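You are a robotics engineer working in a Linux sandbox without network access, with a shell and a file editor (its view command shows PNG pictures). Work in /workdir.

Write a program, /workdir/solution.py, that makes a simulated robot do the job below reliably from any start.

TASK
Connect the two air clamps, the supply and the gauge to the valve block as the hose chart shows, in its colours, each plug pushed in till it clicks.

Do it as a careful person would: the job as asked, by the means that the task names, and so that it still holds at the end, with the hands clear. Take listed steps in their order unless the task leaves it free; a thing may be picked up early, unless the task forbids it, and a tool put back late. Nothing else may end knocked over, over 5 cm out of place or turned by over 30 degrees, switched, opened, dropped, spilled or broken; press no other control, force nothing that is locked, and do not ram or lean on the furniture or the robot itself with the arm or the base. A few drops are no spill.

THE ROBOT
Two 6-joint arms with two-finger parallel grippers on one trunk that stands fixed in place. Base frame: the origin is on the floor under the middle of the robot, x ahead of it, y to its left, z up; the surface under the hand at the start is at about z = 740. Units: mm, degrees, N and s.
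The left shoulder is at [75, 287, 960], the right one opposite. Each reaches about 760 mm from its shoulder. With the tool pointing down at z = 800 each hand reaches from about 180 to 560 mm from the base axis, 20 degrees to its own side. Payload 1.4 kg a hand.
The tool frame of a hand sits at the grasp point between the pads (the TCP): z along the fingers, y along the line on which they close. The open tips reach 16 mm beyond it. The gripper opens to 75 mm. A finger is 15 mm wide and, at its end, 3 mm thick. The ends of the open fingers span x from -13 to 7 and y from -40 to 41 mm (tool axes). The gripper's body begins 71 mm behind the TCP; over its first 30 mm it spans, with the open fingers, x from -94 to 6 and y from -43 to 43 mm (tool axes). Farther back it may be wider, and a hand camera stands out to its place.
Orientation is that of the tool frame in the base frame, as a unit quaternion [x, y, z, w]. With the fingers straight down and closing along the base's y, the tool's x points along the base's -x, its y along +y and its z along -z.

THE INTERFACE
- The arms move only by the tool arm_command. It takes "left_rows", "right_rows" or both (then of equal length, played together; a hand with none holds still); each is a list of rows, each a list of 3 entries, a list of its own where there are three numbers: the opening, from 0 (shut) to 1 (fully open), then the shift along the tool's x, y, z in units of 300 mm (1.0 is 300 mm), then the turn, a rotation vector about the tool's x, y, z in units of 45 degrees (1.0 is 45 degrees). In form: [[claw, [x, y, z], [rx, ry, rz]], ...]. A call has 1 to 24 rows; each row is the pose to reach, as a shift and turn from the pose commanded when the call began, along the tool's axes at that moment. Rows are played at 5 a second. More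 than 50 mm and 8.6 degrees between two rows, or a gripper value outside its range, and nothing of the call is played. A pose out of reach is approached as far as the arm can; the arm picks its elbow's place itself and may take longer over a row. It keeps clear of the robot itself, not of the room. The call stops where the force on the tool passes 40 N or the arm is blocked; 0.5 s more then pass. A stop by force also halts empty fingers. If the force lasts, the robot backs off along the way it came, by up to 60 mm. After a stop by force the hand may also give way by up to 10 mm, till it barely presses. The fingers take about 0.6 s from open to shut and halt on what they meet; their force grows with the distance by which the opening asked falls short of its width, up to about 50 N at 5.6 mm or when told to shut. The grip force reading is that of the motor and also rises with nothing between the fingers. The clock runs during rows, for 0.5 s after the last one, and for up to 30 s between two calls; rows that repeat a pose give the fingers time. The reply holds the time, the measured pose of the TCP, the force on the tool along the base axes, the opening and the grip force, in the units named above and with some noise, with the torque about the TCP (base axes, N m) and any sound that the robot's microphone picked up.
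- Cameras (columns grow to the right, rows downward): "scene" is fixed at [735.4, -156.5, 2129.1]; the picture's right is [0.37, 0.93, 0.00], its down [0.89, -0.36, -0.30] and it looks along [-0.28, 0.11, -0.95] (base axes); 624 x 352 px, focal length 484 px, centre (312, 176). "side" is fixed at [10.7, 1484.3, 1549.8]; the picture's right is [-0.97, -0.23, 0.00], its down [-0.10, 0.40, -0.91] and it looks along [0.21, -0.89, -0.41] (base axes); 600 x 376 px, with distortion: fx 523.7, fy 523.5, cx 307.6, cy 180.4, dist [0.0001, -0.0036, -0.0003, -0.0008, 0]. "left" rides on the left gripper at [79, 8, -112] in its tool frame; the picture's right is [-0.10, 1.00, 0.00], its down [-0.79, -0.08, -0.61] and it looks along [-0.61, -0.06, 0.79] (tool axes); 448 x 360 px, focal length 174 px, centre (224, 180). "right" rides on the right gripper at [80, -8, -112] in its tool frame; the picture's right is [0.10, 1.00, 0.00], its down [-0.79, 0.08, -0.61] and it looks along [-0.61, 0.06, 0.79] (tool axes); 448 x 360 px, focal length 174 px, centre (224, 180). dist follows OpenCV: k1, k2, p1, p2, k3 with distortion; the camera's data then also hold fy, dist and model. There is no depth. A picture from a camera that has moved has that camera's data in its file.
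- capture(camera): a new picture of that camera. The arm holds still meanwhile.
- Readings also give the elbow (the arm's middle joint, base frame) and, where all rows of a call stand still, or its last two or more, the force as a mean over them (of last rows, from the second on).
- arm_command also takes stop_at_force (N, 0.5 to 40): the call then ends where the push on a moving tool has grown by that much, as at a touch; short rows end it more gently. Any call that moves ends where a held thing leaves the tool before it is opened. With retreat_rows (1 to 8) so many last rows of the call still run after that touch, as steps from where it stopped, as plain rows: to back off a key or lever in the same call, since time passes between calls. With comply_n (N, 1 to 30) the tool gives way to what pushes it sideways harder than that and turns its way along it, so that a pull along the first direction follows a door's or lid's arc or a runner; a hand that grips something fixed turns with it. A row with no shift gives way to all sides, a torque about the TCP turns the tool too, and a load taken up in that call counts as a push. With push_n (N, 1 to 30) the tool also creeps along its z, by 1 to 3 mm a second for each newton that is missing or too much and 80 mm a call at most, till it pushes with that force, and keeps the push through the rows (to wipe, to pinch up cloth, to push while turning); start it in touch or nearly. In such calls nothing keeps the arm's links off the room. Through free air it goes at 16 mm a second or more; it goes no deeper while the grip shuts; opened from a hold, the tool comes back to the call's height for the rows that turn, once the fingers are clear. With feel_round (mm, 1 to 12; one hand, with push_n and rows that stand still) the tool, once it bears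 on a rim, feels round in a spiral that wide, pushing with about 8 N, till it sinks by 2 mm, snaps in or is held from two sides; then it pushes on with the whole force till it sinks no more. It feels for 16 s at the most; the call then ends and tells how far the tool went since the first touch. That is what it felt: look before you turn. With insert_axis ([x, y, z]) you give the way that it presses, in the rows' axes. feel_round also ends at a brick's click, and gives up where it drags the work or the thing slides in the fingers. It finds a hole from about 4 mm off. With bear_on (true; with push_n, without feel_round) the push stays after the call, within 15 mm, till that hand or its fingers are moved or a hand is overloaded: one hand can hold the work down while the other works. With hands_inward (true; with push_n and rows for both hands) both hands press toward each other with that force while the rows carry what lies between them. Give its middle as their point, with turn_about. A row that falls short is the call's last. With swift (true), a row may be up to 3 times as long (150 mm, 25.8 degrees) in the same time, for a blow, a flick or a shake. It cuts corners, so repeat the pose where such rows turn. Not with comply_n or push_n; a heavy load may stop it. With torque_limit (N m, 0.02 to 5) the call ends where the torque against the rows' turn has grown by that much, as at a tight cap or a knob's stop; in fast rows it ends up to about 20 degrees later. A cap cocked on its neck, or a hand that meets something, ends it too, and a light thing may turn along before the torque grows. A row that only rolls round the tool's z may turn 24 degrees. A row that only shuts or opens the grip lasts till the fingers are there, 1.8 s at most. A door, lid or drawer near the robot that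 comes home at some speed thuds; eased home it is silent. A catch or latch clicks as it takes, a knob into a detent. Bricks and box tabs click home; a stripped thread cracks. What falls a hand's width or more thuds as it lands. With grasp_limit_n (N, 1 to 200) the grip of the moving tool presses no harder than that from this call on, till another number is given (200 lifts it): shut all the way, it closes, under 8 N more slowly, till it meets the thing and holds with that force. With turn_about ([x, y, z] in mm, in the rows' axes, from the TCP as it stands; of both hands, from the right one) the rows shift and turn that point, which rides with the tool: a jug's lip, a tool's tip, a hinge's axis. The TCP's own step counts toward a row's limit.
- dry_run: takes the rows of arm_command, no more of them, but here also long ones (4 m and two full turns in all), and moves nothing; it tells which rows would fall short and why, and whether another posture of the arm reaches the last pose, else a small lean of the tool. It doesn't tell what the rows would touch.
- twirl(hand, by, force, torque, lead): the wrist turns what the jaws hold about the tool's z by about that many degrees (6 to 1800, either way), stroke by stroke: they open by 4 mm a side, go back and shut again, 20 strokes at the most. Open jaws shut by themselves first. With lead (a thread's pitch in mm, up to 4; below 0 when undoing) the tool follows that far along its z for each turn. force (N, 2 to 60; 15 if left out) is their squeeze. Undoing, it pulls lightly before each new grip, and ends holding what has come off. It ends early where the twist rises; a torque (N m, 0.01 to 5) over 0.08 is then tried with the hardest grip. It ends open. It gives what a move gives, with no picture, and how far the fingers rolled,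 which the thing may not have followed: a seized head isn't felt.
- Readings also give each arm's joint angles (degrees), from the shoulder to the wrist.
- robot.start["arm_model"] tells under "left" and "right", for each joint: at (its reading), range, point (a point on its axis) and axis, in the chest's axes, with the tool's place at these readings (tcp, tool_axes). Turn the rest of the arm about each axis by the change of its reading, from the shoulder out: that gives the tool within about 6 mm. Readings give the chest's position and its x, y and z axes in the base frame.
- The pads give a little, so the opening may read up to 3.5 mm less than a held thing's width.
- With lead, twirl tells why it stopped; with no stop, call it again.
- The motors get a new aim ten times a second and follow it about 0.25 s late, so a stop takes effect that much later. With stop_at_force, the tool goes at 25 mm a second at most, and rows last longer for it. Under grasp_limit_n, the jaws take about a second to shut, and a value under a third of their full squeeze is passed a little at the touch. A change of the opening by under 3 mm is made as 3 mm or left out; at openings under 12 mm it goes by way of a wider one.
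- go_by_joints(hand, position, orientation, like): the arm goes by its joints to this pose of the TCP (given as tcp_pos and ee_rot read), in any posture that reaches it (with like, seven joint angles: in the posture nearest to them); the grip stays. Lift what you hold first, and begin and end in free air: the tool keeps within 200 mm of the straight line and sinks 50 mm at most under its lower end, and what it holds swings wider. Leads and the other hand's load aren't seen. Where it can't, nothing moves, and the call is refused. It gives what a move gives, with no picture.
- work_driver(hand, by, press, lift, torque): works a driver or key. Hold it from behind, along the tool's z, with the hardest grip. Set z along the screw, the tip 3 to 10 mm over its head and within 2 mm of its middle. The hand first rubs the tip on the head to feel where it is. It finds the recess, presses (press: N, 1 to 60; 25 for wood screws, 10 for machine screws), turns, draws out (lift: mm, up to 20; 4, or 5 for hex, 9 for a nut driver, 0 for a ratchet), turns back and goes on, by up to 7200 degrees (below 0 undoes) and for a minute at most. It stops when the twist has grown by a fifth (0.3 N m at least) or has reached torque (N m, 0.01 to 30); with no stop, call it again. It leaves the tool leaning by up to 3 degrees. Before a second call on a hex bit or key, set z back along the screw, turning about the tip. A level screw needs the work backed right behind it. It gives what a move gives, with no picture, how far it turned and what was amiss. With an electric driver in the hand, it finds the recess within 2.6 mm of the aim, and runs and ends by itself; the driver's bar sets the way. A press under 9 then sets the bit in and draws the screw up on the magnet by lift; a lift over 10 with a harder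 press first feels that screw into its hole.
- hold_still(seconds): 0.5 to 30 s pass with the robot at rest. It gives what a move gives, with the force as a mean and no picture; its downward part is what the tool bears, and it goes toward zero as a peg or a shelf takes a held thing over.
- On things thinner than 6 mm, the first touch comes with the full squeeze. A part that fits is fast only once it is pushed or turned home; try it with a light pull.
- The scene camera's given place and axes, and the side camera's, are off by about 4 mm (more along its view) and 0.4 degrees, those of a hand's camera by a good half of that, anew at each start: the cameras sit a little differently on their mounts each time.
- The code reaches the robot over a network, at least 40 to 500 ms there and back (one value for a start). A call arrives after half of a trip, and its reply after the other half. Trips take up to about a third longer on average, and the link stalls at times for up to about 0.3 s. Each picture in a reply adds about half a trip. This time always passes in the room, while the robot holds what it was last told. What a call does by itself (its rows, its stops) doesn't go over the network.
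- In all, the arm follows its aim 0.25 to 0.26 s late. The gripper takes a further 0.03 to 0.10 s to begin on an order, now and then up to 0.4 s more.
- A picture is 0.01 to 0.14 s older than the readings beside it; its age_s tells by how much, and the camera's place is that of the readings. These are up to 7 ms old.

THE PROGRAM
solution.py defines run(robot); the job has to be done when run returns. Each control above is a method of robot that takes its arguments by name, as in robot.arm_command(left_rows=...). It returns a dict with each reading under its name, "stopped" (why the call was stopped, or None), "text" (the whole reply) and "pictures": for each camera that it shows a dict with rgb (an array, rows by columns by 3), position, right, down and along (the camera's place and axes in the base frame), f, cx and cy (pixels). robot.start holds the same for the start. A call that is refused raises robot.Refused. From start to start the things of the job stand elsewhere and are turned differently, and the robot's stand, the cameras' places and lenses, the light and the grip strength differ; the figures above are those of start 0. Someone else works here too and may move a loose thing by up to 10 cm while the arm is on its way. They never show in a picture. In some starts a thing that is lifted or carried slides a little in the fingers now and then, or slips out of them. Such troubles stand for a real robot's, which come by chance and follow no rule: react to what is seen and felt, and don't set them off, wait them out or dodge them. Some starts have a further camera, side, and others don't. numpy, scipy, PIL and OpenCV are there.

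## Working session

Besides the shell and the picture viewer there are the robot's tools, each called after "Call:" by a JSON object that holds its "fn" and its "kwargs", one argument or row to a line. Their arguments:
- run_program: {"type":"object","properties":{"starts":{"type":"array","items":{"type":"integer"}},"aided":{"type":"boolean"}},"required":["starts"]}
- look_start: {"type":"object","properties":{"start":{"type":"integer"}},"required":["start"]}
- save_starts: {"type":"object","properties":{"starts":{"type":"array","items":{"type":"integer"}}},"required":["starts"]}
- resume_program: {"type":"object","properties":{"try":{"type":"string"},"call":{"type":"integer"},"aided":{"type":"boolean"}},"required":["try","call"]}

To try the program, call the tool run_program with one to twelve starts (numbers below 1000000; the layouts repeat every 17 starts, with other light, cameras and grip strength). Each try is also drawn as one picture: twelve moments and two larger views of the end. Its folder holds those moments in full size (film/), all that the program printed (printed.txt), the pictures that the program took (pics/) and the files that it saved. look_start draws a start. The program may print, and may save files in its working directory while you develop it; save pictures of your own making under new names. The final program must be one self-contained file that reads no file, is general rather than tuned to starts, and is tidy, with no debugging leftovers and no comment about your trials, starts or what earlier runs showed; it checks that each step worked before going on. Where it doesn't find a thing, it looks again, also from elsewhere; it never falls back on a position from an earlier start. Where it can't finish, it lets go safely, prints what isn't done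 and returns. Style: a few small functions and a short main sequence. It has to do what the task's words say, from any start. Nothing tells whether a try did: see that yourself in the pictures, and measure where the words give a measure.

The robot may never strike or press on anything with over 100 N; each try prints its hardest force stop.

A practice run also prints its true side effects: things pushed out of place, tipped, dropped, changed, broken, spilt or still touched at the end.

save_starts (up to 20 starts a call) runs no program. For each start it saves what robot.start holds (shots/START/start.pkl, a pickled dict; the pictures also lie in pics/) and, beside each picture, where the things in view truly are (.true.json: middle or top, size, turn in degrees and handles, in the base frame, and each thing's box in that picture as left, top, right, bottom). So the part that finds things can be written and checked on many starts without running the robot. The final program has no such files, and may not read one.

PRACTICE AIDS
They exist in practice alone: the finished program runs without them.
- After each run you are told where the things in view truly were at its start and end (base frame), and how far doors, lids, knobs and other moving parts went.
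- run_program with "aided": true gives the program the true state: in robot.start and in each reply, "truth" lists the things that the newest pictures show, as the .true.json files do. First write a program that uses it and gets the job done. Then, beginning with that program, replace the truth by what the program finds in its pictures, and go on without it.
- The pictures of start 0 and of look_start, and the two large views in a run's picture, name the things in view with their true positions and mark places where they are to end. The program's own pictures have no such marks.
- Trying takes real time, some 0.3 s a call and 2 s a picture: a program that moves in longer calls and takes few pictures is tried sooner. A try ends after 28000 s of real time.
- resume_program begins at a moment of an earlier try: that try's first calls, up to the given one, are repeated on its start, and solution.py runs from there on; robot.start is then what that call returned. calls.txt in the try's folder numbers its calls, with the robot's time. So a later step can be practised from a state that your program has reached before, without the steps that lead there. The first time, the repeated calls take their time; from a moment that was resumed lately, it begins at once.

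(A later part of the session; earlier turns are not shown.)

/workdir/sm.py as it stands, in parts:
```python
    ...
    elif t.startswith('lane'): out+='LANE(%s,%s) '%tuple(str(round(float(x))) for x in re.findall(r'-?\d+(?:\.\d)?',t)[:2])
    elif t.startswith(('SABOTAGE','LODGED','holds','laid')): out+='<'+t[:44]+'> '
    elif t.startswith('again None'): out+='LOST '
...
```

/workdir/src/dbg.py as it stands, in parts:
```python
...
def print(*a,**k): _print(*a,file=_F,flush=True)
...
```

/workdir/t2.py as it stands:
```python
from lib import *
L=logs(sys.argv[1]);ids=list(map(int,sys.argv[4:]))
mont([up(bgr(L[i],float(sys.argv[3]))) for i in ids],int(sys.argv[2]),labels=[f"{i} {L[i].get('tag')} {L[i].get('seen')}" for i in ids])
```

View /workdir/v.png

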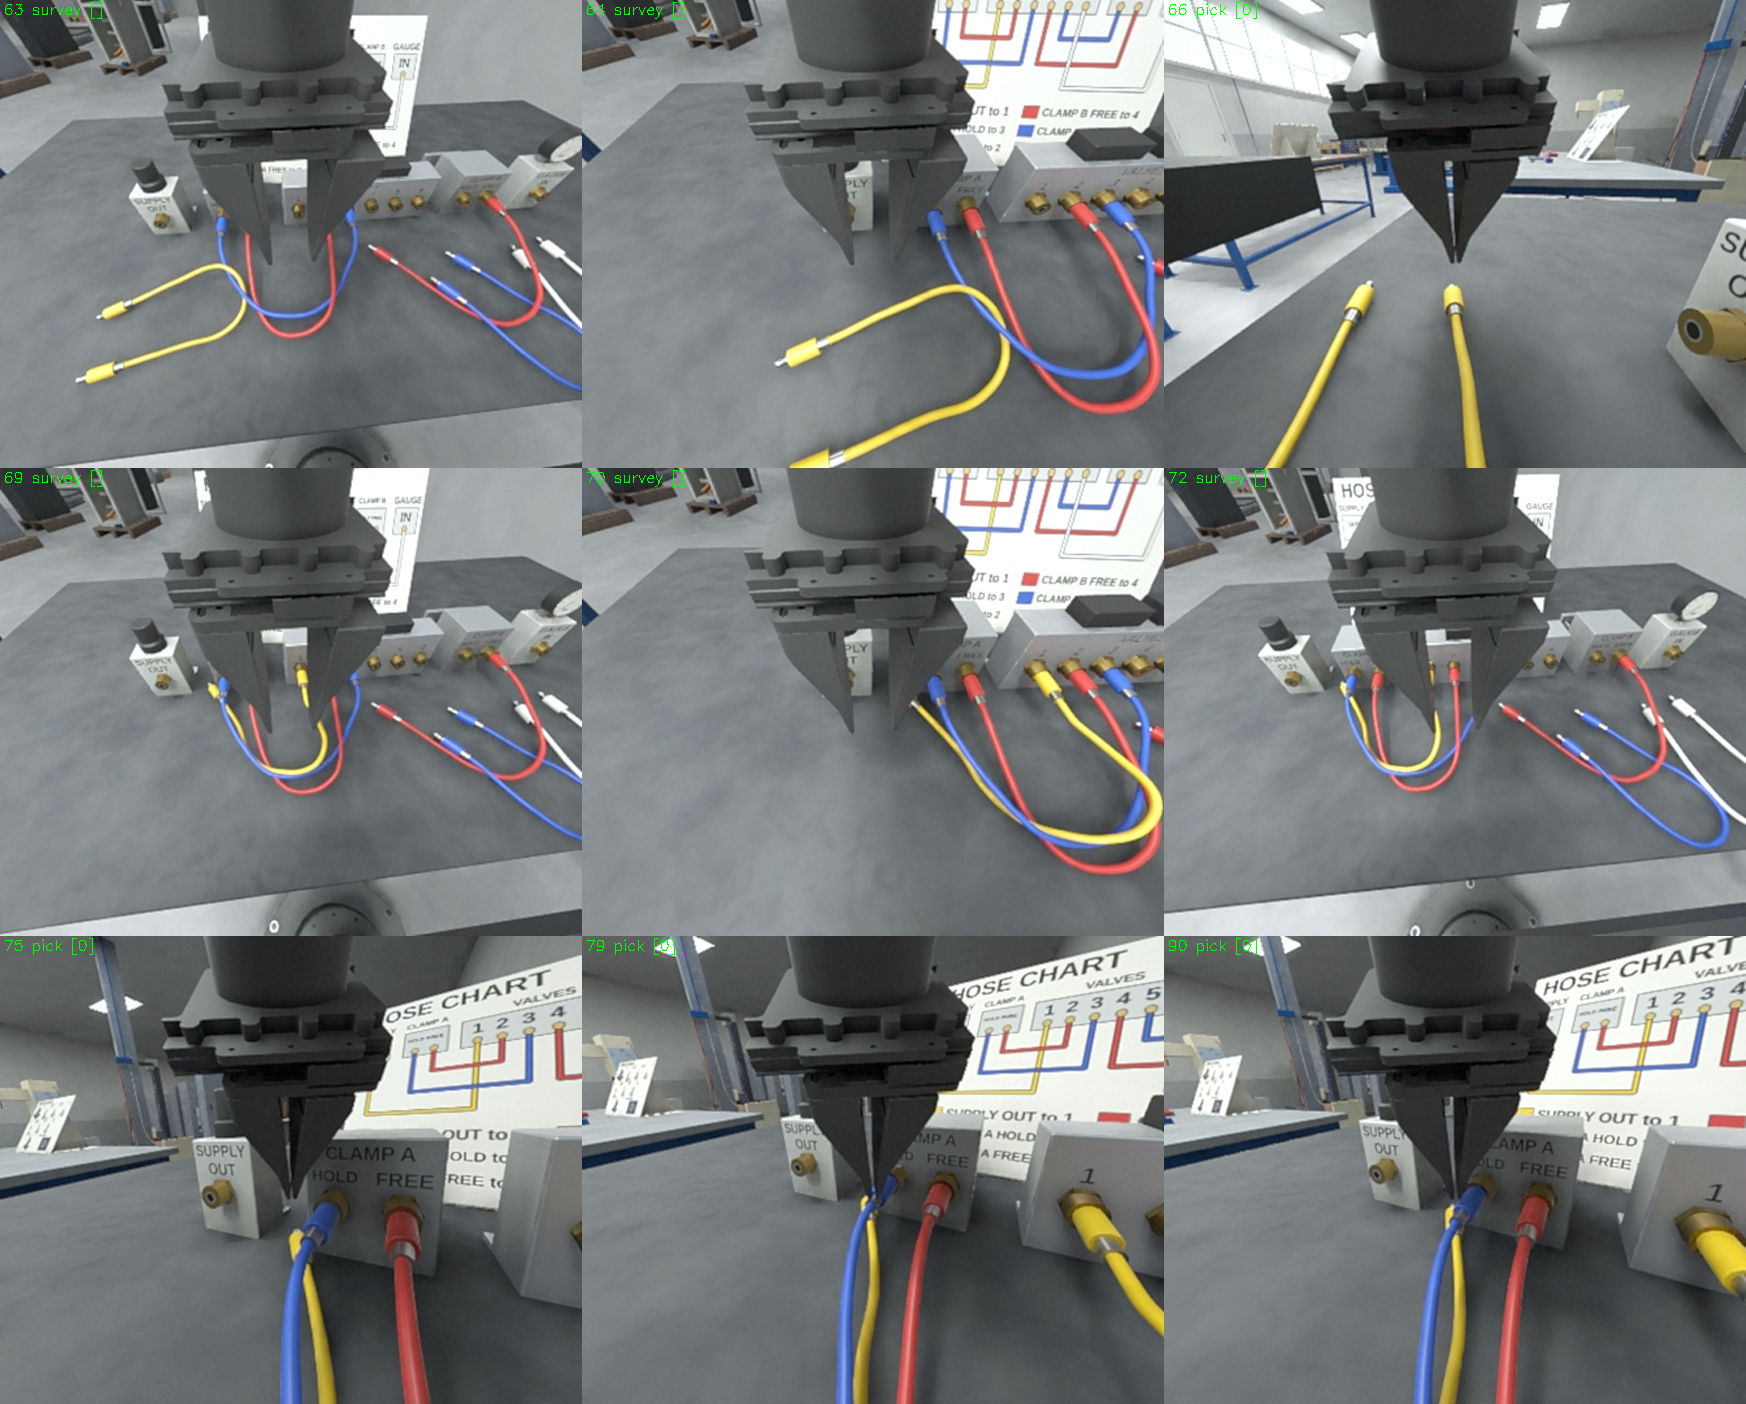

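```bash
cd /workdir && grep -E "SURVEY left|^ +yellow" runs/056_start34/dbg.txt | head -24 | cut -c1-100 | paste - - - | sed 's/  */ /g' | cut -c1-200; awk '/^\[898\]/,/^\[1010\]/' runs/056_start37/dbg.txt | grep -vE "links|^   " | cut -c1-150 | head -64; python3 t2.py 056_start37 3 1.3 151 154 155 156 157 158 159 167 171
```

```text
[136] SURVEY left pic 28 [10] t204	 yellow [-139 406] y33 d0 s0.83 -> 0 e0.00 c2.28	 yellow [-105 338] y41 d5 s0.91 -> 3 e0.00 c0.00
[166] SURVEY left pic 33 [10] t248	 yellow [-167 359] y49 d-0 s0.79 -> 0 e0.00 c1.67	 yellow [-97 301] y49 d4 s0.80 -> 3 e0.00 c0.00
[199] SURVEY left pic 38 [5, 10] t302	 yellow [-180 319] y64 d2 s0.93 -> 0 e0.00 c1.02	 yellow [-100 262] y64 d4 s0.92 -> 3 e0.00 c0.00
[229] SURVEY left pic 43 [1, 5, 10] t351	 yellow [-186 327] y72 d1 s0.92 -> 0 e0.00 c3.01	 yellow [-133 321] y93 d14 s0.91 -> 3 e0.00 c0.00
[263] SURVEY left pic 48 [1, 5, 10] t407	 yellow [-130 384] y107 d15 s0.79 -> 3 e0.00 c0.00	 yellow [-209 373] y102 d1 s0.77 -> 0 e0.00 c4.00
[304] SURVEY left pic 53 [1, 2, 5, 10] t486	 yellow [-128 386] y107 d13 s0.82 -> 3 e0.00 c0.00	 yellow [-206 374] y102 d3 s0.77 -> 0 e0.00 c4.00
[332] SURVEY left pic 58 [1, 2, 5, 10] t536	 yellow [-127 387] y104 d13 s0.77 -> 3 e0.00 c0.00	 yellow [-206 375] y103 d0 s0.81 -> 0 e0.00 c4.00
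[361] SURVEY left pic 63 [1, 2, 4, 5, 10] t592	 yellow [-128 387] y106 d10 s0.78 -> 3 e0.00 c0.00	 yellow [-205 375] y102 d3 s0.81 -> 0 e0.00 c4.00
[898] SURVEY right pic 151 [0, 1, 2, 3, 5, 6, 7, 10] t1506
[901] CONNECT blue [ -71 -243] y-37 d2 s0.77 -> 9 tilt 30
[903]    wob 19 [-2.2 -1.3 -1.5] F [-2.2  0.4  0.0]
[904]    again blue [ -70 -242] y-36 d7 s0.77 pic 154
[904]    out [ 10  33   0]
[905]    wob 13 [ 6.9  7.4 -0.9] F [ 3.9  3.0 -1.1]
[906]    wob 9 [  8.7  10.5   3.7] F [ 0.2  1.4  0.1]
[907]    wob 9 [ 13.1  13.8   4.7] F [ 2.0  2.5  0.2]
[908]    wob 9 [ 15.7  16.5   7.0] F [ 0.3  2.7 -0.6]
[909]    wob 9 [ 18.5  17.3   7.8] F [ 1.7  2.4  0.2]
[910]    wob 11 [ 19.7  19.4  12.1] F [ 0.9  3.7  2.6]
[910]    aside [ 10  33   0] lean [-15.7 -16.5  -5.2]
[912]   pick (0, 30.0) True [ -67.6 -200.2  771.1] [  0.8  -0.4 -35.4] w13.4 t1538
[913]   carry [ -77.0 -201.0  792.3] 792 err [-6.8 -1.1 -7.4] w 13.4
[914]    wob 19 [ 0.5 -0.9 -2.1] F [-0.1  0.2 -0.7]
[916]   held None w 13.4 ports [8, 9, 11] pic 155
[916]  insert 9 False
[919]   carry [-119.4 -259.9  755.5] 832 err [ 11.9  10.9  12.5] w 13.4
[919]   laid blue [-110 -270] y-47 d-0 s0.77
[927] SURVEY right pic 156 [0, 1, 2, 3, 5, 6, 7, 10] t1563
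[930] CONNECT blue [ -95 -242] y-52 d-2 s0.79 RAISED770 -> 9 tilt 30
[932]    wob 19 [ 0.8  2.0  0.8] F [ 0.9 -0.7 -0.5]
[933]    again blue [ -95 -242] y-52 d-0 s0.79 RAISED771 pic 159
[934]    wob 4 [ 3.6  2.8  7.4] F [-0.6  1.3  2.0]
[935]    wob 9 [ 0.3 -0.6  1.0] F [ 0.8  0.1  0.0]
[936]    wob 11 [-1.3  1.1  2.8] F [-1.6 -0.9  0.1]
[937]    wob 9 [-0.2 -0.3  1.6] F [-0.6  1.1  0.5]
[937]    aside [ 0.0  0.0  0.0] lean [ 0.9 -0.7 -2.8]
[938]   pick (0, 30.0) False [-101.0 -230.7  777.9] [  0.3  -0.3 -52.1] w1.7 t1586
[946] SURVEY right pic 160 [0, 1, 2, 3, 5, 6, 7, 10] t1597
[951] SHIFT white [ -76 -163] y6 d1 s0.84 to [ -80 -133] 49
[955]    wob 19 [-1.0 -0.7  0.6] F [ 0.5  0.1  0.0]
[956]    again white [ -76 -163] y6 d1 s0.84 pic 163
[957]    wob 4 [-4.0 -1.8  3.1] F [-1.7 -0.9  1.7]
[958]    wob 9 [-1.3 -0.8 -2.5] F [-0.2 -0.3 -0.5]
[959]    wob 11 [-2.2  0.2  3.7] F [-1.6 -0.3  2.7]
[960]    wob 9 [-3.6  0.1  6.8] F [-4.5 -2.8  9.3]
[960]    aside [ 0  0  0] lean [ 1.6 -0.1 -3.7]
[962]   pick (0, 30.0) True [ -90.4 -162.3  761.5] [ 0.1  0.1  7.1] w13.4 t1621
[963]   carry [ -89.0 -143.8  755.5] 782 err [-4.7 -1.5  5.7] w 13.4
[963]   laid white [ -80 -133] y49 d-0 s0.84
[971] SURVEY right pic 164 [0, 1, 2, 3, 5, 6, 7, 10] t1634
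[974] CONNECT blue [ -93 -243] y-52 d-1 s0.91 RAISED768 -> 9 tilt 30
[976]    wob 19 [-0.2 -0.0  0.7] F [ 0.0  0.1 -1.3]
[977]    again blue [ -93 -243] y-52 d-1 s0.91 RAISED770 pic 167
[978]    wob 4 [ 2.6  3.8  6.1] F [ 0.5  0.0  0.8]
[979]    wob 9 [ 0.4  2.2  0.5] F [-0.4  0.2  0.1]
[980]    wob 11 [ 0.4  0.3  2.0] F [ 0.2  0.8  1.2]
[981]   pick (0, 30.0) False [ -98.4 -230.4  779.8] [  0.7  -0.7 -52.8] w1.7 t1655
[989] SURVEY right pic 168 [0, 1, 2, 3, 5, 6, 7, 10] t1665
[992] CONNECT blue [ -93 -244] y-52 d-2 s0.90 RAISED768 -> 9 tilt 30
[994]    wob 19 [ 1.6  1.9 -2.0] F [ 0.7  0.8  0.0]
[995]    again blue [ -93 -243] y-52 d0 s0.90 RAISED769 pic 171
[996]    wob 4 [  1.7   2.5  10.3] F [ 0.1  1.2  1.7]
[997]    wob 9 [-2.8 -2.0  1.9] F [-0.3 -0.4 -0.8]
[998]    wob 9 [ 3.0 -0.6  3.7] F [-1.5 -0.5 -0.9]
[999]    wob 11 [ 0.0 -1.4  5.0] F [-0.2  0.0  0.5]
[1000]    wob 9 [ 3.2 -1.3  3.1] F [-0.6  0.5 -0.1]
[1001]    wob 9 [ 4.7 -0.7  3.5] F [-0.3  0.3  0.1]
[1001]    aside [ 0.0  0.0  0.0] lean [-2.0  1.4 -3.1]
[1002]    ! ['heard: thud']
[1002]   pick (0, 30.0) False [ -92.9 -229.5  779.6] [  1.8  -1.6 -52.6] w9.2 t1693
[1010] SURVEY right pic 172 [0, 1, 2, 3, 5, 6, 7, 10] t1704
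```

View /workdir/v.png

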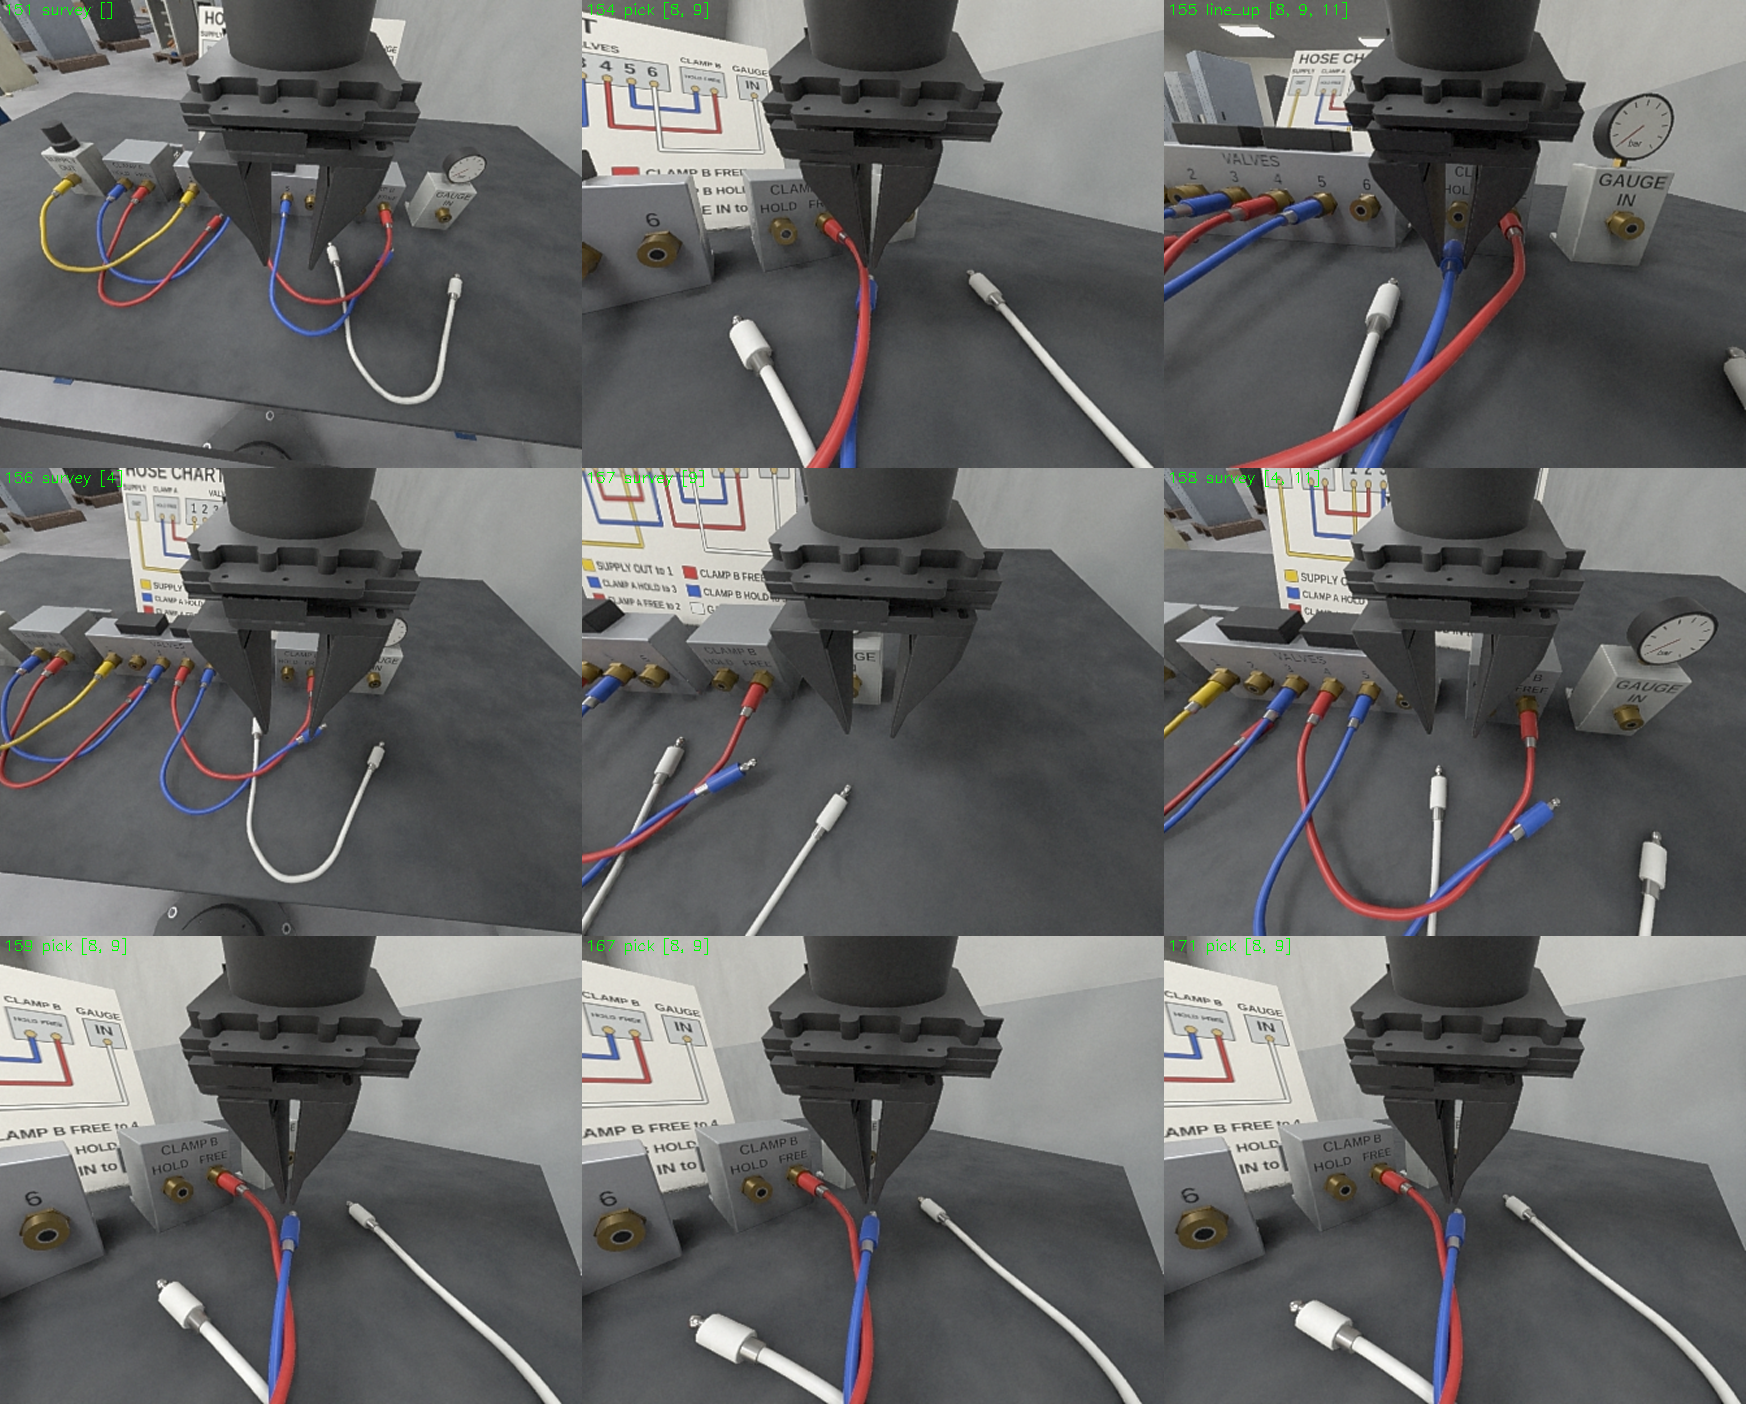

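```bash
cd /workdir && cat > t22.py <<'E'
import glob,re,numpy as np,sys
PY=np.array([346,242,198,110,66,22,-22,-66,-110,-198,-242,-346.0]);OE={0:3,3:0,1:5,5:1,2:4,4:2,6:10,10:6,7:9,9:7,8:11,11:8}
rows=[]
for f in sorted(glob.glob('runs/05[3-9]_*/dbg.txt')+glob.glob('runs/06*_*/dbg.txt')+glob.glob('runs/053_*/printed.txt')):
    S=[];cur=None
    for l in open(f):
        if 'SURVEY' in l: cur=dict(pic=int(l.split()[4]),fill=set(map(int,re.findall(r'\d+',re.search(r'pic \d+ \[(.*)\]',l).group(1)))),plugs={},con=None,ok=False);S.append(cur)
        elif cur and (m:=re.match(r'\s+(\w+) \[\s*(-?\d+)\s+(-?\d+)\] y(-?\d+) d(-?\d+) s[\d.]+( RAISED\d+)? -> (\d+)',l)): cur['plugs'][int(m[7])]=(int(m[2]),int(m[3]),int(m[4]),m[6] or '')
        elif cur and (m:=re.search(r'CONNECT.*-> (\d+)',l)): cur['con']=int(m[1])
        elif cur and re.search(r' insert \d+ True',l): cur['ok']=True
    for i,s in enumerate(S):
        p=s['con']
        if p is None or not s['ok'] or OE[p] in s['fill'] or OE[p] not in s['plugs'] or p not in s['plugs']: continue
        q=OE[p];aft=next((t['plugs'][q] for t in S[i+1:i+4] if q in t['plugs']),None)
        if not aft: continue
        sg=np.sign(PY[q]-PY[p]);a,b=s['plugs'][p],s['plugs'][q]
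        rows.append((min(p,11-p),p,a[0],int(sg*(a[1]-PY[p])),int(sg*a[2]),b[0],int(sg*(b[1]-PY[p])),int(sg*b[2]),aft[0],int(sg*(aft[1]-PY[p])),int(sg*aft[2]),aft[3],f.split('/')[1][1:].replace('_start','/')))
for g in sorted({r[0] for r in rows}):
    if len(sys.argv)>1 and str(g) not in sys.argv[1:]: continue
    print('first port',g)
    for r in sorted((r for r in rows if r[0]==g),key=lambda r:r[7]+r[4]): print('  p%d first(%d,%d,%d) mate(%d,%d,%d) -> (%d,%d,%d)%s %s'%r[1:])
E
python3 t22.py 3 0 | cut -c1-90
```

```text
first port 0
  p11 first(-123,60,-34) mate(-82,232,5) -> (-93,183,48) 53/3
  p0 first(-112,40,-33) mate(-81,230,6) -> (-99,222,43) 54/29
  p11 first(-63,169,-7) mate(-72,290,9) -> (-141,286,73) 54/18
  p0 first(-81,82,0) mate(-144,236,30) -> (-136,201,61) 53/10
  p0 first(-83,90,6) mate(-146,232,31) -> (-145,213,66) 53/13
  p0 first(-84,84,4) mate(-151,235,34) -> (-144,196,61) 56/47
first port 3
  p3 first(-41,212,-31) mate(-4,305,-31) -> (-98,172,42) 56/38
  p8 first(-98,243,-29) mate(-51,327,-28) -> (-105,187,48) 54/28
  p8 first(-151,214,-26) mate(-109,301,-25) -> (-115,190,51) 54/32
  p3 first(-145,188,-23) mate(-115,278,-25) -> (-114,186,51) 54/26
  p3 first(-154,219,-24) mate(-114,307,-23) -> (-120,196,54) 54/31
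  p8 first(-37,245,-23) mate(2,334,-22) -> (-95,192,46) 54/22
  p3 first(-50,215,-21) mate(-14,305,-23) -> (-88,162,37) 54/28
  p3 first(-51,215,-21) mate(-16,304,-23) -> (-95,180,43) 56/45
  p3 first(-59,201,-16) mate(-31,294,-18) -> (-84,180,41) 54/25
  p3 first(-59,200,-16) mate(-31,293,-17) -> (-83,181,41) 56/42
  p3 first(-101,136,-8) mate(-94,198,-24) -> (-87,174,39) 56/43
  p8 first(-174,83,-13) mate(-151,176,-14) -> (-132,190,56) 56/50
  p8 first(-174,84,-13) mate(-151,177,-13) -> (-130,182,53) 53/16
  p8 first(-73,208,-13) mate(-49,301,-13) -> (-94,183,44) 54/19
  p8 first(-79,31,-16) mate(-73,146,-6) -> (-70,141,26) 56/45
  p8 first(-46,175,-10) mate(-27,270,-11) -> (-84,183,41) 54/26
  p8 first(-46,175,-10) mate(-27,270,-11) -> (-85,182,40) 56/43
  p3 first(-98,219,-8) mate(-84,315,-9) -> (-115,201,54) 56/49
  p3 first(-98,219,-8) mate(-83,315,-8) -> (-114,207,56) 54/32
  p3 first(-112,199,-7) mate(-99,295,-8) -> (-118,198,54) 53/3
  p3 first(-112,199,-7) mate(-99,296,-7) -> (-113,201,54) 56/37
  p8 first(-104,147,1) mate(-91,208,-12) -> (-95,180,44) 53/0
  p8 first(-103,145,1) mate(-89,207,-11) -> (-92,181,44) 56/34
  p8 first(-40,173,-3) mate(-30,269,-6) -> (-88,170,39) 54/31
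  p3 first(-30,230,-3) mate(-27,325,-2) -> (-101,186,45) 53/6
  p3 first(-29,229,-1) mate(-26,326,-1) -> (-100,183,45) 54/23
  p8 first(-61,219,-1) mate(-59,317,1) -> (-100,193,48) 54/29
  p3 first(-117,129,7) mate(-133,192,-6) -> (-114,198,53) 54/18
  p8 first(-76,28,-17) mate(-70,207,19) -> (-79,170,36) 56/49
  p8 first(-142,204,3) mate(-139,292,0) -> (-145,202,62) 54/25
  p8 first(-118,130,-11) mate(-136,291,15) -> (-130,203,60) 53/10
  p3 first(-112,129,9) mate(-130,194,-5) -> (-114,197,53) 56/35
  p3 first(-40,200,6) mate(-48,296,5) -> (-116,172,45) 53/16
  p8 first(-39,247,7) mate(-51,343,8) -> (-111,177,47) 56/41
  p8 first(-76,162,17) mate(-88,218,1) -> (-100,181,44) 56/38
  p8 first(-67,232,19) mate(-99,323,20) -> (-124,200,57) 53/13
  p8 first(-67,233,20) mate(-100,323,21) -> (-118,200,55) 56/47
  p3 first(-70,189,27) mate(-113,276,28) -> (-113,197,52) 54/22
  p3 first(-31,242,30) mate(-78,327,30) -> (-102,194,49) 56/41
  p3 first(-32,243,31) mate(-79,327,31) -> (-106,195,50) 54/24
  p8 first(-65,168,55) mate(-142,227,54) -> (-159,196,65) 56/40
  p8 first(-59,178,59) mate(-141,235,58) -> (-172,202,69) 54/23
  p3 first(-66,208,66) mate(-140,256,59) -> (-170,203,73) 54/19
  p3 first(-102,277,97) mate(-194,269,97) -> (-16,138,10) 53/0
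  p3 first(-128,277,106) mate(-205,265,102) -> (9,158,29) 56/34
```

```bash
cd /workdir && python3 t22.py 1 2 4 5 | sed 's/first(/(/; s/ mate//; s/^  //' | paste - - | cut -c1-140
```

```text
first port 1	p10 (-127,137,-21)(-91,223,-19) -> (-113,215,53) 53/16
p10 (-127,137,-21)(-91,224,-18) -> (-101,213,49) 56/50	p10 (-89,144,-11)(-67,208,-21) -> (-77,200,40) 53/6
p10 (-89,142,-10)(-66,207,-22) -> (-78,197,35) 56/40	p10 (-88,144,-10)(-66,208,-21) -> (-74,197,32) 54/23
p10 (-90,210,-39)(-84,251,12) -> (-93,145,35) 53/13	p1 (-98,89,-6)(-88,186,-6) -> (-83,187,36) 54/29
p1 (-75,20,-14)(-53,150,3) -> (-52,150,16) 56/42	p1 (-109,68,-5)(-100,162,-5) -> (-88,167,35) 54/24
p1 (-109,68,-5)(-93,170,-3) -> (-85,168,35) 56/41	p1 (-145,74,-6)(-146,185,0) -> (-129,169,43) 53/16
p1 (-145,75,-5)(-144,184,0) -> (-106,181,48) 56/50	p10 (-44,125,1)(-48,221,1) -> (-56,201,35) 53/10
p10 (-36,117,2)(-38,214,0) -> (-42,205,26) 54/19	p10 (-76,20,-14)(-76,190,17) -> (-76,184,38) 54/22
p1 (-45,69,2)(-50,166,2) -> (-49,165,19) 54/18	p10 (-85,122,9)(-82,186,-5) -> (-89,189,40) 54/28
p10 (-64,158,8)(-67,226,-3) -> (-65,225,33) 53/0	p1 (-45,69,2)(-50,166,3) -> (-50,166,20) 56/35
p10 (-77,164,10)(-76,231,-3) -> (-95,185,43) 54/31	p10 (-83,122,11)(-86,185,-4) -> (-94,191,41) 56/45
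p10 (-106,203,10)(-112,272,0) -> (-146,273,75) 56/49	p10 (-76,122,12)(-93,199,1) -> (-95,183,44) 56/42
p1 (-27,76,7)(-39,172,7) -> (-42,165,22) 54/25	p10 (-95,193,8)(-100,291,6) -> (-123,264,68) 54/26
p10 (-95,193,8)(-100,291,8) -> (-120,260,58) 56/43	p10 (-69,-72,-37)(-99,227,54) -> (-105,224,52) 56/37
p10 (-119,201,9)(-134,297,11) -> (-157,270,76) 54/18	p10 (-68,122,10)(-85,218,10) -> (-87,196,44) 56/41
p10 (-68,123,11)(-85,219,11) -> (-89,184,42) 54/24	p10 (-106,203,9)(-125,301,13) -> (-152,273,76) 54/32
p10 (-37,137,9)(-65,236,13) -> (-97,227,45) 56/38	p10 (-92,189,27)(-102,213,-3) -> (-99,201,48) 54/29
p10 (-83,138,6)(-133,267,19) -> (-157,267,76) 56/35	p10 (-78,125,17)(-105,217,17) -> (-110,198,52) 54/25
p1 (-158,85,19)(-189,177,18) -> (-165,161,65) 56/45	p1 (-158,86,19)(-190,177,19) -> (-172,164,52) 54/28
p10 (-36,-60,-16)(-129,201,60) -> (-135,189,55) 53/3	p1 (-65,80,20)(-115,189,31) -> (-115,189,48) 54/22
first port 2	p2 (-70,199,-33)(-25,282,-36) -> (-93,257,58) 53/10
p9 (-103,19,-29)(-55,100,-31) -> (-43,108,9) 54/26	p9 (-102,20,-29)(-51,101,-28) -> (-43,106,8) 56/43
p9 (-205,-106,-39)(-147,28,-17) -> (-53,110,12) 56/38	p2 (-80,102,-30)(-55,275,-6) -> (-84,271,54) 54/28
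p2 (-73,115,-22)(-51,261,-10) -> (-79,267,53) 53/6	p2 (-74,117,-23)(-50,264,-8) -> (-82,266,53) 54/23
p2 (-128,185,-11)(-108,290,-19) -> (-119,306,64) 54/19	p2 (-75,114,-22)(-50,265,-6) -> (-82,266,53) 56/40
p2 (-78,78,-27)(-72,263,10) -> (-90,269,56) 56/45	p2 (-39,43,-8)(-30,135,-7) -> (-41,131,13) 56/50
p2 (-119,78,-4)(-112,172,-5) -> (-99,178,40) 53/0	p2 (-102,104,-5)(-100,217,-1) -> (-106,269,57) 54/32
p2 (-90,103,-4)(-94,222,2) -> (-69,247,39) 56/49	p9 (-80,21,-9)(-85,155,9) -> (-83,155,34) 56/50
p9 (-93,33,7)(-85,101,-4) -> (-65,118,20) 53/16	p2 (-74,26,-25)(-99,245,30) -> (-105,252,54) 56/35
p2 (-87,110,6)(-105,196,0) -> (-102,169,41) 54/18	p2 (-89,102,-2)(-94,227,10) -> (-115,255,62) 53/3
p2 (-88,109,-13)(-122,291,23) -> (-128,287,75) 56/38	p2 (-106,111,5)(-109,213,8) -> (-107,202,51) 56/47
p2 (-68,94,-1)(-98,226,15) -> (-100,190,47) 54/22	p2 (-75,87,1)(-100,216,15) -> (-102,193,48) 54/31
p2 (-87,99,-1)(-111,240,18) -> (-107,250,52) 54/26	p2 (-109,116,9)(-113,213,10) -> (-111,197,51) 53/13
p9 (-84,42,-6)(-110,219,26) -> (-112,198,52) 53/0	p2 (-33,87,9)(-51,186,13) -> (-68,164,31) 54/29
p2 (-68,89,6)(-107,211,21) -> (-111,192,50) 56/42	p2 (-32,82,18)(-69,174,22) -> (-73,162,31) 54/25
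p2 (-48,92,12)(-109,220,31) -> (-111,195,51) 54/24	p2 (-69,17,8)(-122,177,39) -> (-119,172,49) 56/41
first port 4	p7 (-186,71,-42)(-96,194,-20) -> (-93,177,39) 56/37
p7 (-110,18,-12)(-79,106,-13) -> (-62,119,20) 56/34	p7 (-123,74,-21)(-85,223,1) -> (-89,192,45) 56/41
p7 (-118,92,-17)(-79,226,-2) -> (-90,173,40) 56/49	p7 (-78,73,-15)(-77,225,8) -> (-79,190,41) 54/32
p7 (-85,40,-4)(-76,142,0) -> (-70,140,24) 53/3	p7 (-115,95,0)(-115,194,0) -> (-110,189,49) 54/28
p7 (-89,105,-7)(-77,240,10) -> (-86,197,45) 56/42	p7 (-89,105,-7)(-78,248,11) -> (-91,194,45) 54/25
p7 (-123,108,5)(-116,193,0) -> (-109,187,48) 56/45	p4 (-81,24,0)(-93,149,12) -> (-85,154,32) 53/16
p7 (-70,83,-4)(-102,237,21) -> (-94,208,45) 54/23	p7 (-67,81,-3)(-103,240,23) -> (-89,205,45) 56/40
p7 (-57,93,-8)(-72,278,29) -> (-99,238,51) 53/10	p7 (-63,113,6)(-102,229,17) -> (-101,197,49) 53/13
p7 (-82,88,7)(-123,208,17) -> (-116,203,55) 54/29	p7 (-47,76,-2)(-73,243,26) -> (-87,244,54) 54/31
p7 (-65,116,6)(-103,232,18) -> (-103,203,51) 56/47	p7 (-86,97,7)(-131,214,19) -> (-121,198,55) 54/22
p7 (-57,85,0)(-103,253,31) -> (-111,219,49) 54/18	p7 (-59,85,-1)(-106,256,32) -> (-109,201,51) 56/35
p7 (-58,77,14)(-99,195,24) -> (-100,189,47) 54/19	first port 5
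p5 (-173,148,-38)(-113,225,-38) -> (-99,189,46) 56/49	p5 (-173,148,-38)(-113,225,-37) -> (-99,199,49) 54/32
p5 (-77,188,-31)(-41,289,-26) -> (-47,228,38) 53/10	p5 (-139,140,-21)(-106,231,-21) -> (-88,238,48) 54/19
p5 (-65,134,-14)(-42,228,-14) -> (-73,167,34) 53/3	p5 (-66,134,-14)(-42,227,-14) -> (-74,163,32) 56/37
p5 (-118,161,-13)(-96,254,-13) -> (-101,191,47) 56/38	p5 (-80,47,-20)(-52,180,-2) -> (-44,186,23) 56/34
p5 (-60,195,-7)(-48,291,-8) -> (-36,208,29) 53/13	p5 (-60,196,-7)(-48,291,-7) -> (-35,209,30) 56/47
p5 (-54,155,-4)(-46,252,-7) -> (-80,183,40) 53/6	p5 (-53,154,-4)(-46,252,-5) -> (-81,178,39) 54/23
p5 (-77,140,-2)(-76,229,-4) -> (-57,238,43) 53/0	p5 (-107,135,0)(-108,232,0) -> (-105,201,50) 54/31
p5 (-133,130,23)(-171,219,23) -> (-162,209,69) 54/26	p5 (-133,132,24)(-171,218,23) -> (-163,211,70) 56/43
```

```bash
cd /workdir && for s in 45 35 40 47 38 49 50 41; do echo "== $s"; python3 sm.py 056_start$s x | grep -vE "\-> [0-9]+ (tilt 38 )?(pick\+ h h )?(t\([^)]*\) 13N:[0-9.]+ 35N:[0-9.]+ \*35N:[0-9.]+ )?OKo?$" | grep -E " [CS] |LODG" | sed -E 's/t\([^)]*\) //g; s/ s[01]\.[0-9]+//g; s/^\[[0-9]+\] //; s/ t[0-9]+ / /; s/<LODGED [^>]*> //; s/SABOTAGE /!/; s/<laid[^>]*>//; s/<holds 1 False> //g' | cut -c1-170; done
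```

```text
== 45
R p8 S red [-41 24] y-1 to [-80 -60] 0 pick+  o
L p20 S red [-89 70] y21 to [-80 94] 34 pick+  
L p24 S red [-84 80] y25 to [-80 104] 39 pick+  
L p38 C red [-78 90] y28 -> 2 pick+ h <!lay 2> NO 
L p58 C yellow [-95 290] y43 -> 0 13N:9.0 *35N:17.5 <!deaf 0> NO
L p63 C yellow [-13 346] y2 RAISED786 -> 0 pick+ <holds 12 True> 
L p70 S yellow [17 360] y-1 to [-80 324] 50 LOST pick-20FAIL 
L p74 S yellow [3 338] y2 to [-80 314] 47 F40 pickFAIL 
L p81 S yellow [16 361] y-1 to [-80 325] 50 LOST pick-42FAIL 
R p88 C red [-65 57] y63 RAISED788 -> 6 tilt 38 pick+ h h0 NO o
R p99 C blue [-123 -174] y-5 -> 7 a(5,9) OKo
R p104 C blue [-109 -253] y-48 -> 9 13N:9.1 *35N:19.1 <!deaf 9> NOo
R p109 <LODGED 9 [0.7 -0.9 2.1] 0.9818181818181818> C blue [-13 -199] y-1 RAISED787 -> 9 pick+ POP <holds 12 False> h h 13N:11.7 35N:17.7 *35N:21.8 OKo
R p115 C white [-99 -352] y30 -> 8 pick+ h h <!lay 8> NO o
R p121 C white [-90 -236] y34 d-17 RAISED780 -> 8 pick+ h0 NO 
R p132 C white [-70 -251] y-26 -> 11 a(0,-12) 13N:8.4 35N:12.8 35N:12.1 *37N:17.2 OKo
L p143 S yellow [16 361] y-1 to [-80 325] 50 LOST pick-64FAIL 
L p153 S yellow [16 361] y-1 d-10 to [-80 319] 50 LOST pick-20FAIL 
L p157 S yellow [1 338] y0 to [-80 314] 47 LOST pick-20FAIL 
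L p164 S yellow [16 361] y-1 to [-80 325] 50 LOST pick-42FAIL 
L p168 S yellow [0 338] y-1 d12 to [-80 314] 47 LOST pick-42FAIL 
L p193 S yellow [15 362] y-0 to [-80 320] 50 LOST pick-64FAIL 
L p203 S yellow [15 362] y-1 to [-80 320] 50 LOST pick-20FAIL 
L p207 S yellow [-1 339] y-1 d12 to [-80 315] 47 LOST pick-64FAIL 
L p214 C yellow [-17 347] y3 RAISED786 -> 0 pick+ <holds 12 True> 
== 35
R p8 S blue [-66 -230] y-5 to [-110 -326] -33 pick+  
R p12 C red [-119 -41] y10 -> 10 pick+ h <!lay 10> NO 
L p25 S yellow [-124 203] y7 to [-110 245] 0 pick+  
L p34 C blue [-50 76] y-20 -> 5 pick+ h <!lay 5> NO 
L p44 C red [-93 74] y-3 -> 2 a(0,6) pick+ h h <!lay 2> NO 
R p79 C red [-74 53] y66 RAISED779 -> 6 pick+ h h OK
R p85 S white [-61 -199] y-10 to [-80 -103] 40 pick+  
R p99 S white [-9 -231] y-22 to [-80 -153] -10 a(-50,-33) pick-42FAIL 
R p103 C white [-15 -219] y-21 -> 11 a(-45,-33) pickFAIL 
R p107 C white [-12 -221] y-22 -> 11 a(-45,-36) pickFAIL 
R p111 S white [-11 -223] y-19 to [-80 -151] -9 a(-45,-33) pick-64+  
R p115 C white [-7 -23] y29 d15 -> 8 a(-60,18) pickFAIL 
R p119 C white [-16 -227] y-25 -> 11 POP a(-40,-33) pickFAIL 
R p123 C red [-60 -248] y-32 d13 -> 10 pick+ h h0 NO 
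R p129 C red [-72 -260] y-40 d13 -> 10 pick+ h h0 NO 
R p135 C red [-57 -244] y-30 d12 -> 10 SLIP pick+ h0 NO 
R p140 C red [-49 -230] y-23 d12 -> 10 SLIP pick+ h h 13N:9.0 35N:12.6 *35N:20.8 OK
R p146 C white [-30 -212] y-21 -> 11 a(-30,-42) pickFAIL 
R p150 C white [-27 -212] y-18 -> 11 a(-30,-42) pickFAIL 
L p154 S white [-17 -29] y2 d15 to [-80 -107] 0 a(-45,27) pick-20FAIL 
L p158 S white [-18 -27] y17 to [-80 -111] 0 a(-40,21) pick-42+  
R p170 C white [-34 -174] y3 -> 11 a(-25,9) 13N:8.8 <!lodge 11> NO
R p175 C white [-19 -272] y-17 -> 11 a(-40,-12) pick+ h h OK
== 40
R p8 S blue [-58 -220] y15 to [-110 -316] -31 pick+  o
L p20 S red [-81 53] y16 to [-80 95] 22 pick+  
L p24 C blue [-53 176] y-4 -> 5 pick+ h <!lay 5> NO 
L p29 C blue [-83 138] y-2 -> 5 13N:10.0 <!lodge 5> NO
L p34 C blue [-19 22] y1 RAISED784 -> 5 pick+ *
L p53 C yellow [-30 338] y-3 -> 3 13N:7.8 <!lodge 3> NO
L p58 C yellow [-19 110] y-0 RAISED784 -> 3 pick+ *
R p70 C red [-73 59] y65 d-13 RAISED786 -> 6 tilt 38 13N:7.9 -1N:-24.7 h 13N:25.4 -1N:-8.2 h 13N:19.8 -1N:-13.6 h 13N:19.8 -1N:-13.7 h 13N:24.7 -1N:-7.5 h 13N:21.5 -1N:-1
R p80 C red [-73 -50] y41 -> 6 tilt 38 13N:4.6 -1N:-28.2 h OKo
R p86 C blue [-67 -147] y3 -> 7 tilt 38 13N:0.5 -1N:-30.8 h h h h OKo
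R p95 C blue [-89 -271] y-45 -> 9 pick+ h <!lay 9> NO o
R p105 C white [-65 -278] y-55 -> 8 a(0,-6) OKo
R p110 C white [-159 -306] y-65 -> 11 13N:13.3 35N:16.2 *35N:22.1 OKo
== 47
R p8 S blue [-49 -243] y-11 to [-110 -297] -8 pick+  
R p12 C red [-90 -32] y-40 -> 10 13N:7.8 <!lodge 10> NO
R p17 C red [-20 -241] y-4 RAISED785 -> 10 pick+ *
L p24 S red [-96 41] y12 to [-110 -25] -25 pick+  
L p33 S yellow [-146 141] y-20 to [-80 273] 20 pickFAIL 
L p37 S yellow [-136 135] y-23 to [-80 273] 23 pick-42+  
L p41 S yellow [-96 239] y-11 to [-80 275] 28 pick+  
L p45 C blue [-29 221] y34 -> 1 13N:13.6 35N:17.8 *35N:21.5 OK
L p50 C red [-106 87] y-5 -> 2 a(0,6) 13N:8.2 35N:11.4 *35N:20.0 OK
L p55 C red [-107 -4] y-51 -> 4 13N:8.3 35N:11.5 35N:24.2 *37N:20.1 OK
L p65 S yellow [-144 150] y-61 to [-80 126] -50 pick-64FAIL 
L p69 C yellow [-143 150] y-61 -> 3 a(15,-18) pick+ h <!lay 3> NO 
R p82 C red [-84 -103] y34 -> 6 pick+ h <!lay 6> NO 
R p93 C blue [-65 -182] y-6 -> 7 F40 a(5,3) OK
R p98 C blue [-103 -269] y-51 -> 9 pick+ LANE(5,0) h 13N:-1.1 -1N:-30.6 h OK
R p109 C white [-118 -310] y-55 -> 11 13N:1.2 -1N:-30.8 h OK
== 38
R p8 S white [-31 -245] y-20 to [-80 -269] 0 pick+  
L p21 S red [-95 33] y-16 to [-80 93] 36 pick+  o
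L p25 S red [-87 75] y9 to [-80 99] 41 pick+  
L p34 C blue [-101 213] y47 -> 1 pick+ h <!lay 1> NO o
L p49 C red [-128 -89] y-75 -> 4 13N:4.4 -1N:-25.4 h OKo
L p55 C yellow [-69 333] y-36 -> 3 pick+ SLIP NOo
L p59 C yellow [-64 333] y-34 -> 3 pickFAIL 
L p63 C yellow [-41 322] y-31 -> 3 13N:3.7 -1N:-29.3 h 13N:9.0 35N:13.7 35N:24.8 *37N:28.9 OKo
L p69 C yellow [-98 282] y42 -> 0 pick+ h h 13N:6.3 <!lodge 0> NOo
L p75 C yellow [-21 265] y19 -> 0 a(-35,12) pickFAIL 
L p79 S yellow [-20 264] y18 to [-80 288] 34 a(-40,12) pick-20FAIL o
L p83 S yellow [-21 264] y17 to [-80 288] 34 a(-35,12) pick-42+  o
L p87 C yellow [-75 288] y35 -> 0 pickFAIL 
R p101 C blue [-205 -304] y-39 -> 9 F40 13N:4.3 -1N:-24.7 h 13N:4.2 -1N:-23.7 h 13N:11.3 35N:15.5 35N:22.6 *37N:22.2 OK
== 49
R p8 S blue [-65 -241] y35 to [-80 -313] -20 pick+  
R p12 S red [-124 59] y13 to [-110 17] 0 pick+  
L p24 S red [-26 18] y9 to [-110 -30] -17 pick+  
R p61 S red [-144 86] y102 d13 to [-80 -28] 50 LOST pick-64FAIL 
R p65 C red [-141 82] y102 d13 -> 6 a(-25,6) SLIP pick+ h h 13N:22.9 -1N:-7.6 h h 13N:16.2 -1N:-15.6 h h0 NO 
R p75 C red [-81 -50] y44 -> 6 13N:4.7 -1N:-28.6 h 13N:11.9 *F40 35N:22.1 OK
R p81 C blue [-118 -158] y17 -> 7 a(0,3) pick+ h h OK
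R p87 C blue [-90 -239] y-40 -> 9 a(-10,-12) pick+ h h 13N:11.0 *35N:19.4 <!deaf 9> NO
R p93 C blue [-12 -197] y-1 RAISED785 -> 9 pick+ <holds 12 True> 
R p97 C white [-153 -323] y26 -> 8 tilt 22 pick+ h NO 
R p102 C white [-114 -221] y27 d-13 RAISED771 -> 8 pick+ h0 NO 
R p107 C white [-76 -262] y-4 -> 11 pick+ h <!lay 11> NO 
R p112 C white [-76 -138] y17 -> 8 13N:4.0 -1N:-26.2 h 13N:7.3 35N:13.9 *35N:28.6 OK
R p118 C white [-79 -280] y-36 -> 11 13N:-0.6 -1N:-30.8 h OK
== 50
L p24 C blue [-106 61] y-48 -> 5 tilt 38 LOST pickFAIL o
L p28 S red [-2 54] y7 to [-80 96] 0 LOST pick-42FAIL 
L p32 C blue [-130 74] y-47 -> 5 tilt 38 pick+ h h 13N:11.5 -1N:-19.4 h h OK
L p45 C red [-41 67] y-13 -> 4 13N:15.9 35N:26.3 *35N:25.7 OK
L p50 C yellow [-39 309] y6 -> 3 SLIP 13N:54.2 -1N:22.7 NOo
L p55 C yellow [-21 110] y-1 RAISED784 -> 3 pick+ <!lodge 3> NO
L p59 C yellow [-111 285] y44 -> 0 pick+ h h 13N:5.1 <!lodge 0> NO
L p68 <LODGED 3 [-6.1 1.1 -1.7] 1.0> C yellow [-19 345] y5 RAISED785 -> 0 pickFAIL 
L p78 <LODGED 3 [-6.0 1.0 -1.7] 1.0> C yellow [-20 345] y5 RAISED784 -> 0 pick+ *
L p82 C yellow [-18 112] y-6 RAISED783 -> 3 pick+ *
R p86 S blue [-105 -65] y7 to [-110 19] 37 pickFAIL 
R p90 S blue [-99 -75] y4 to [-110 21] 38 pick-20+  
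R p94 C red [-105 -6] y66 -> 6 13N:4.4 -1N:-27.1 h 13N:8.8 35N:16.6 *35N:18.0 OK
R p100 C blue [-82 -171] y-7 -> 9 pick+ h <!lay 9> NO 
R p110 C blue [-83 -43] y34 -> 7 a(0,-12) OK
== 41
R p8 S blue [-90 -236] y32 to [-80 -308] -21 pick+  o
L p20 S red [-54 39] y13 to [-110 -3] -12 pick+  
L p24 C blue [-101 79] y5 -> 5 pickFAIL 
L p28 C blue [-109 174] y5 -> 1 13N:0.4 -1N:-29.6 h 13N:8.1 35N:10.3 35N:15.5 *37N:20.8 OK
L p39 C red [-45 107] y-33 -> 2 pick+ SLIP h0 NO
L p44 C red [-69 181] y-8 -> 2 pick+ h h 13N:11.0 35N:14.8 35N:17.5 *37N:23.0 OK
L p50 C red [-119 26] y-49 -> 4 a(-5,-6) 13N:2.6 -1N:-32.2 h 13N:11.0 35N:15.6 *35N:17.3 OK
R p69 C red [-88 -46] y44 -> 6 tilt 38 pick+ h <!lay 6> NO o
R p84 C blue [-89 -258] y-45 -> 9 a(-5,-3) OKo
R p94 C white [-111 -287] y-47 -> 11 pick+ h <!lay 11> NO o
```

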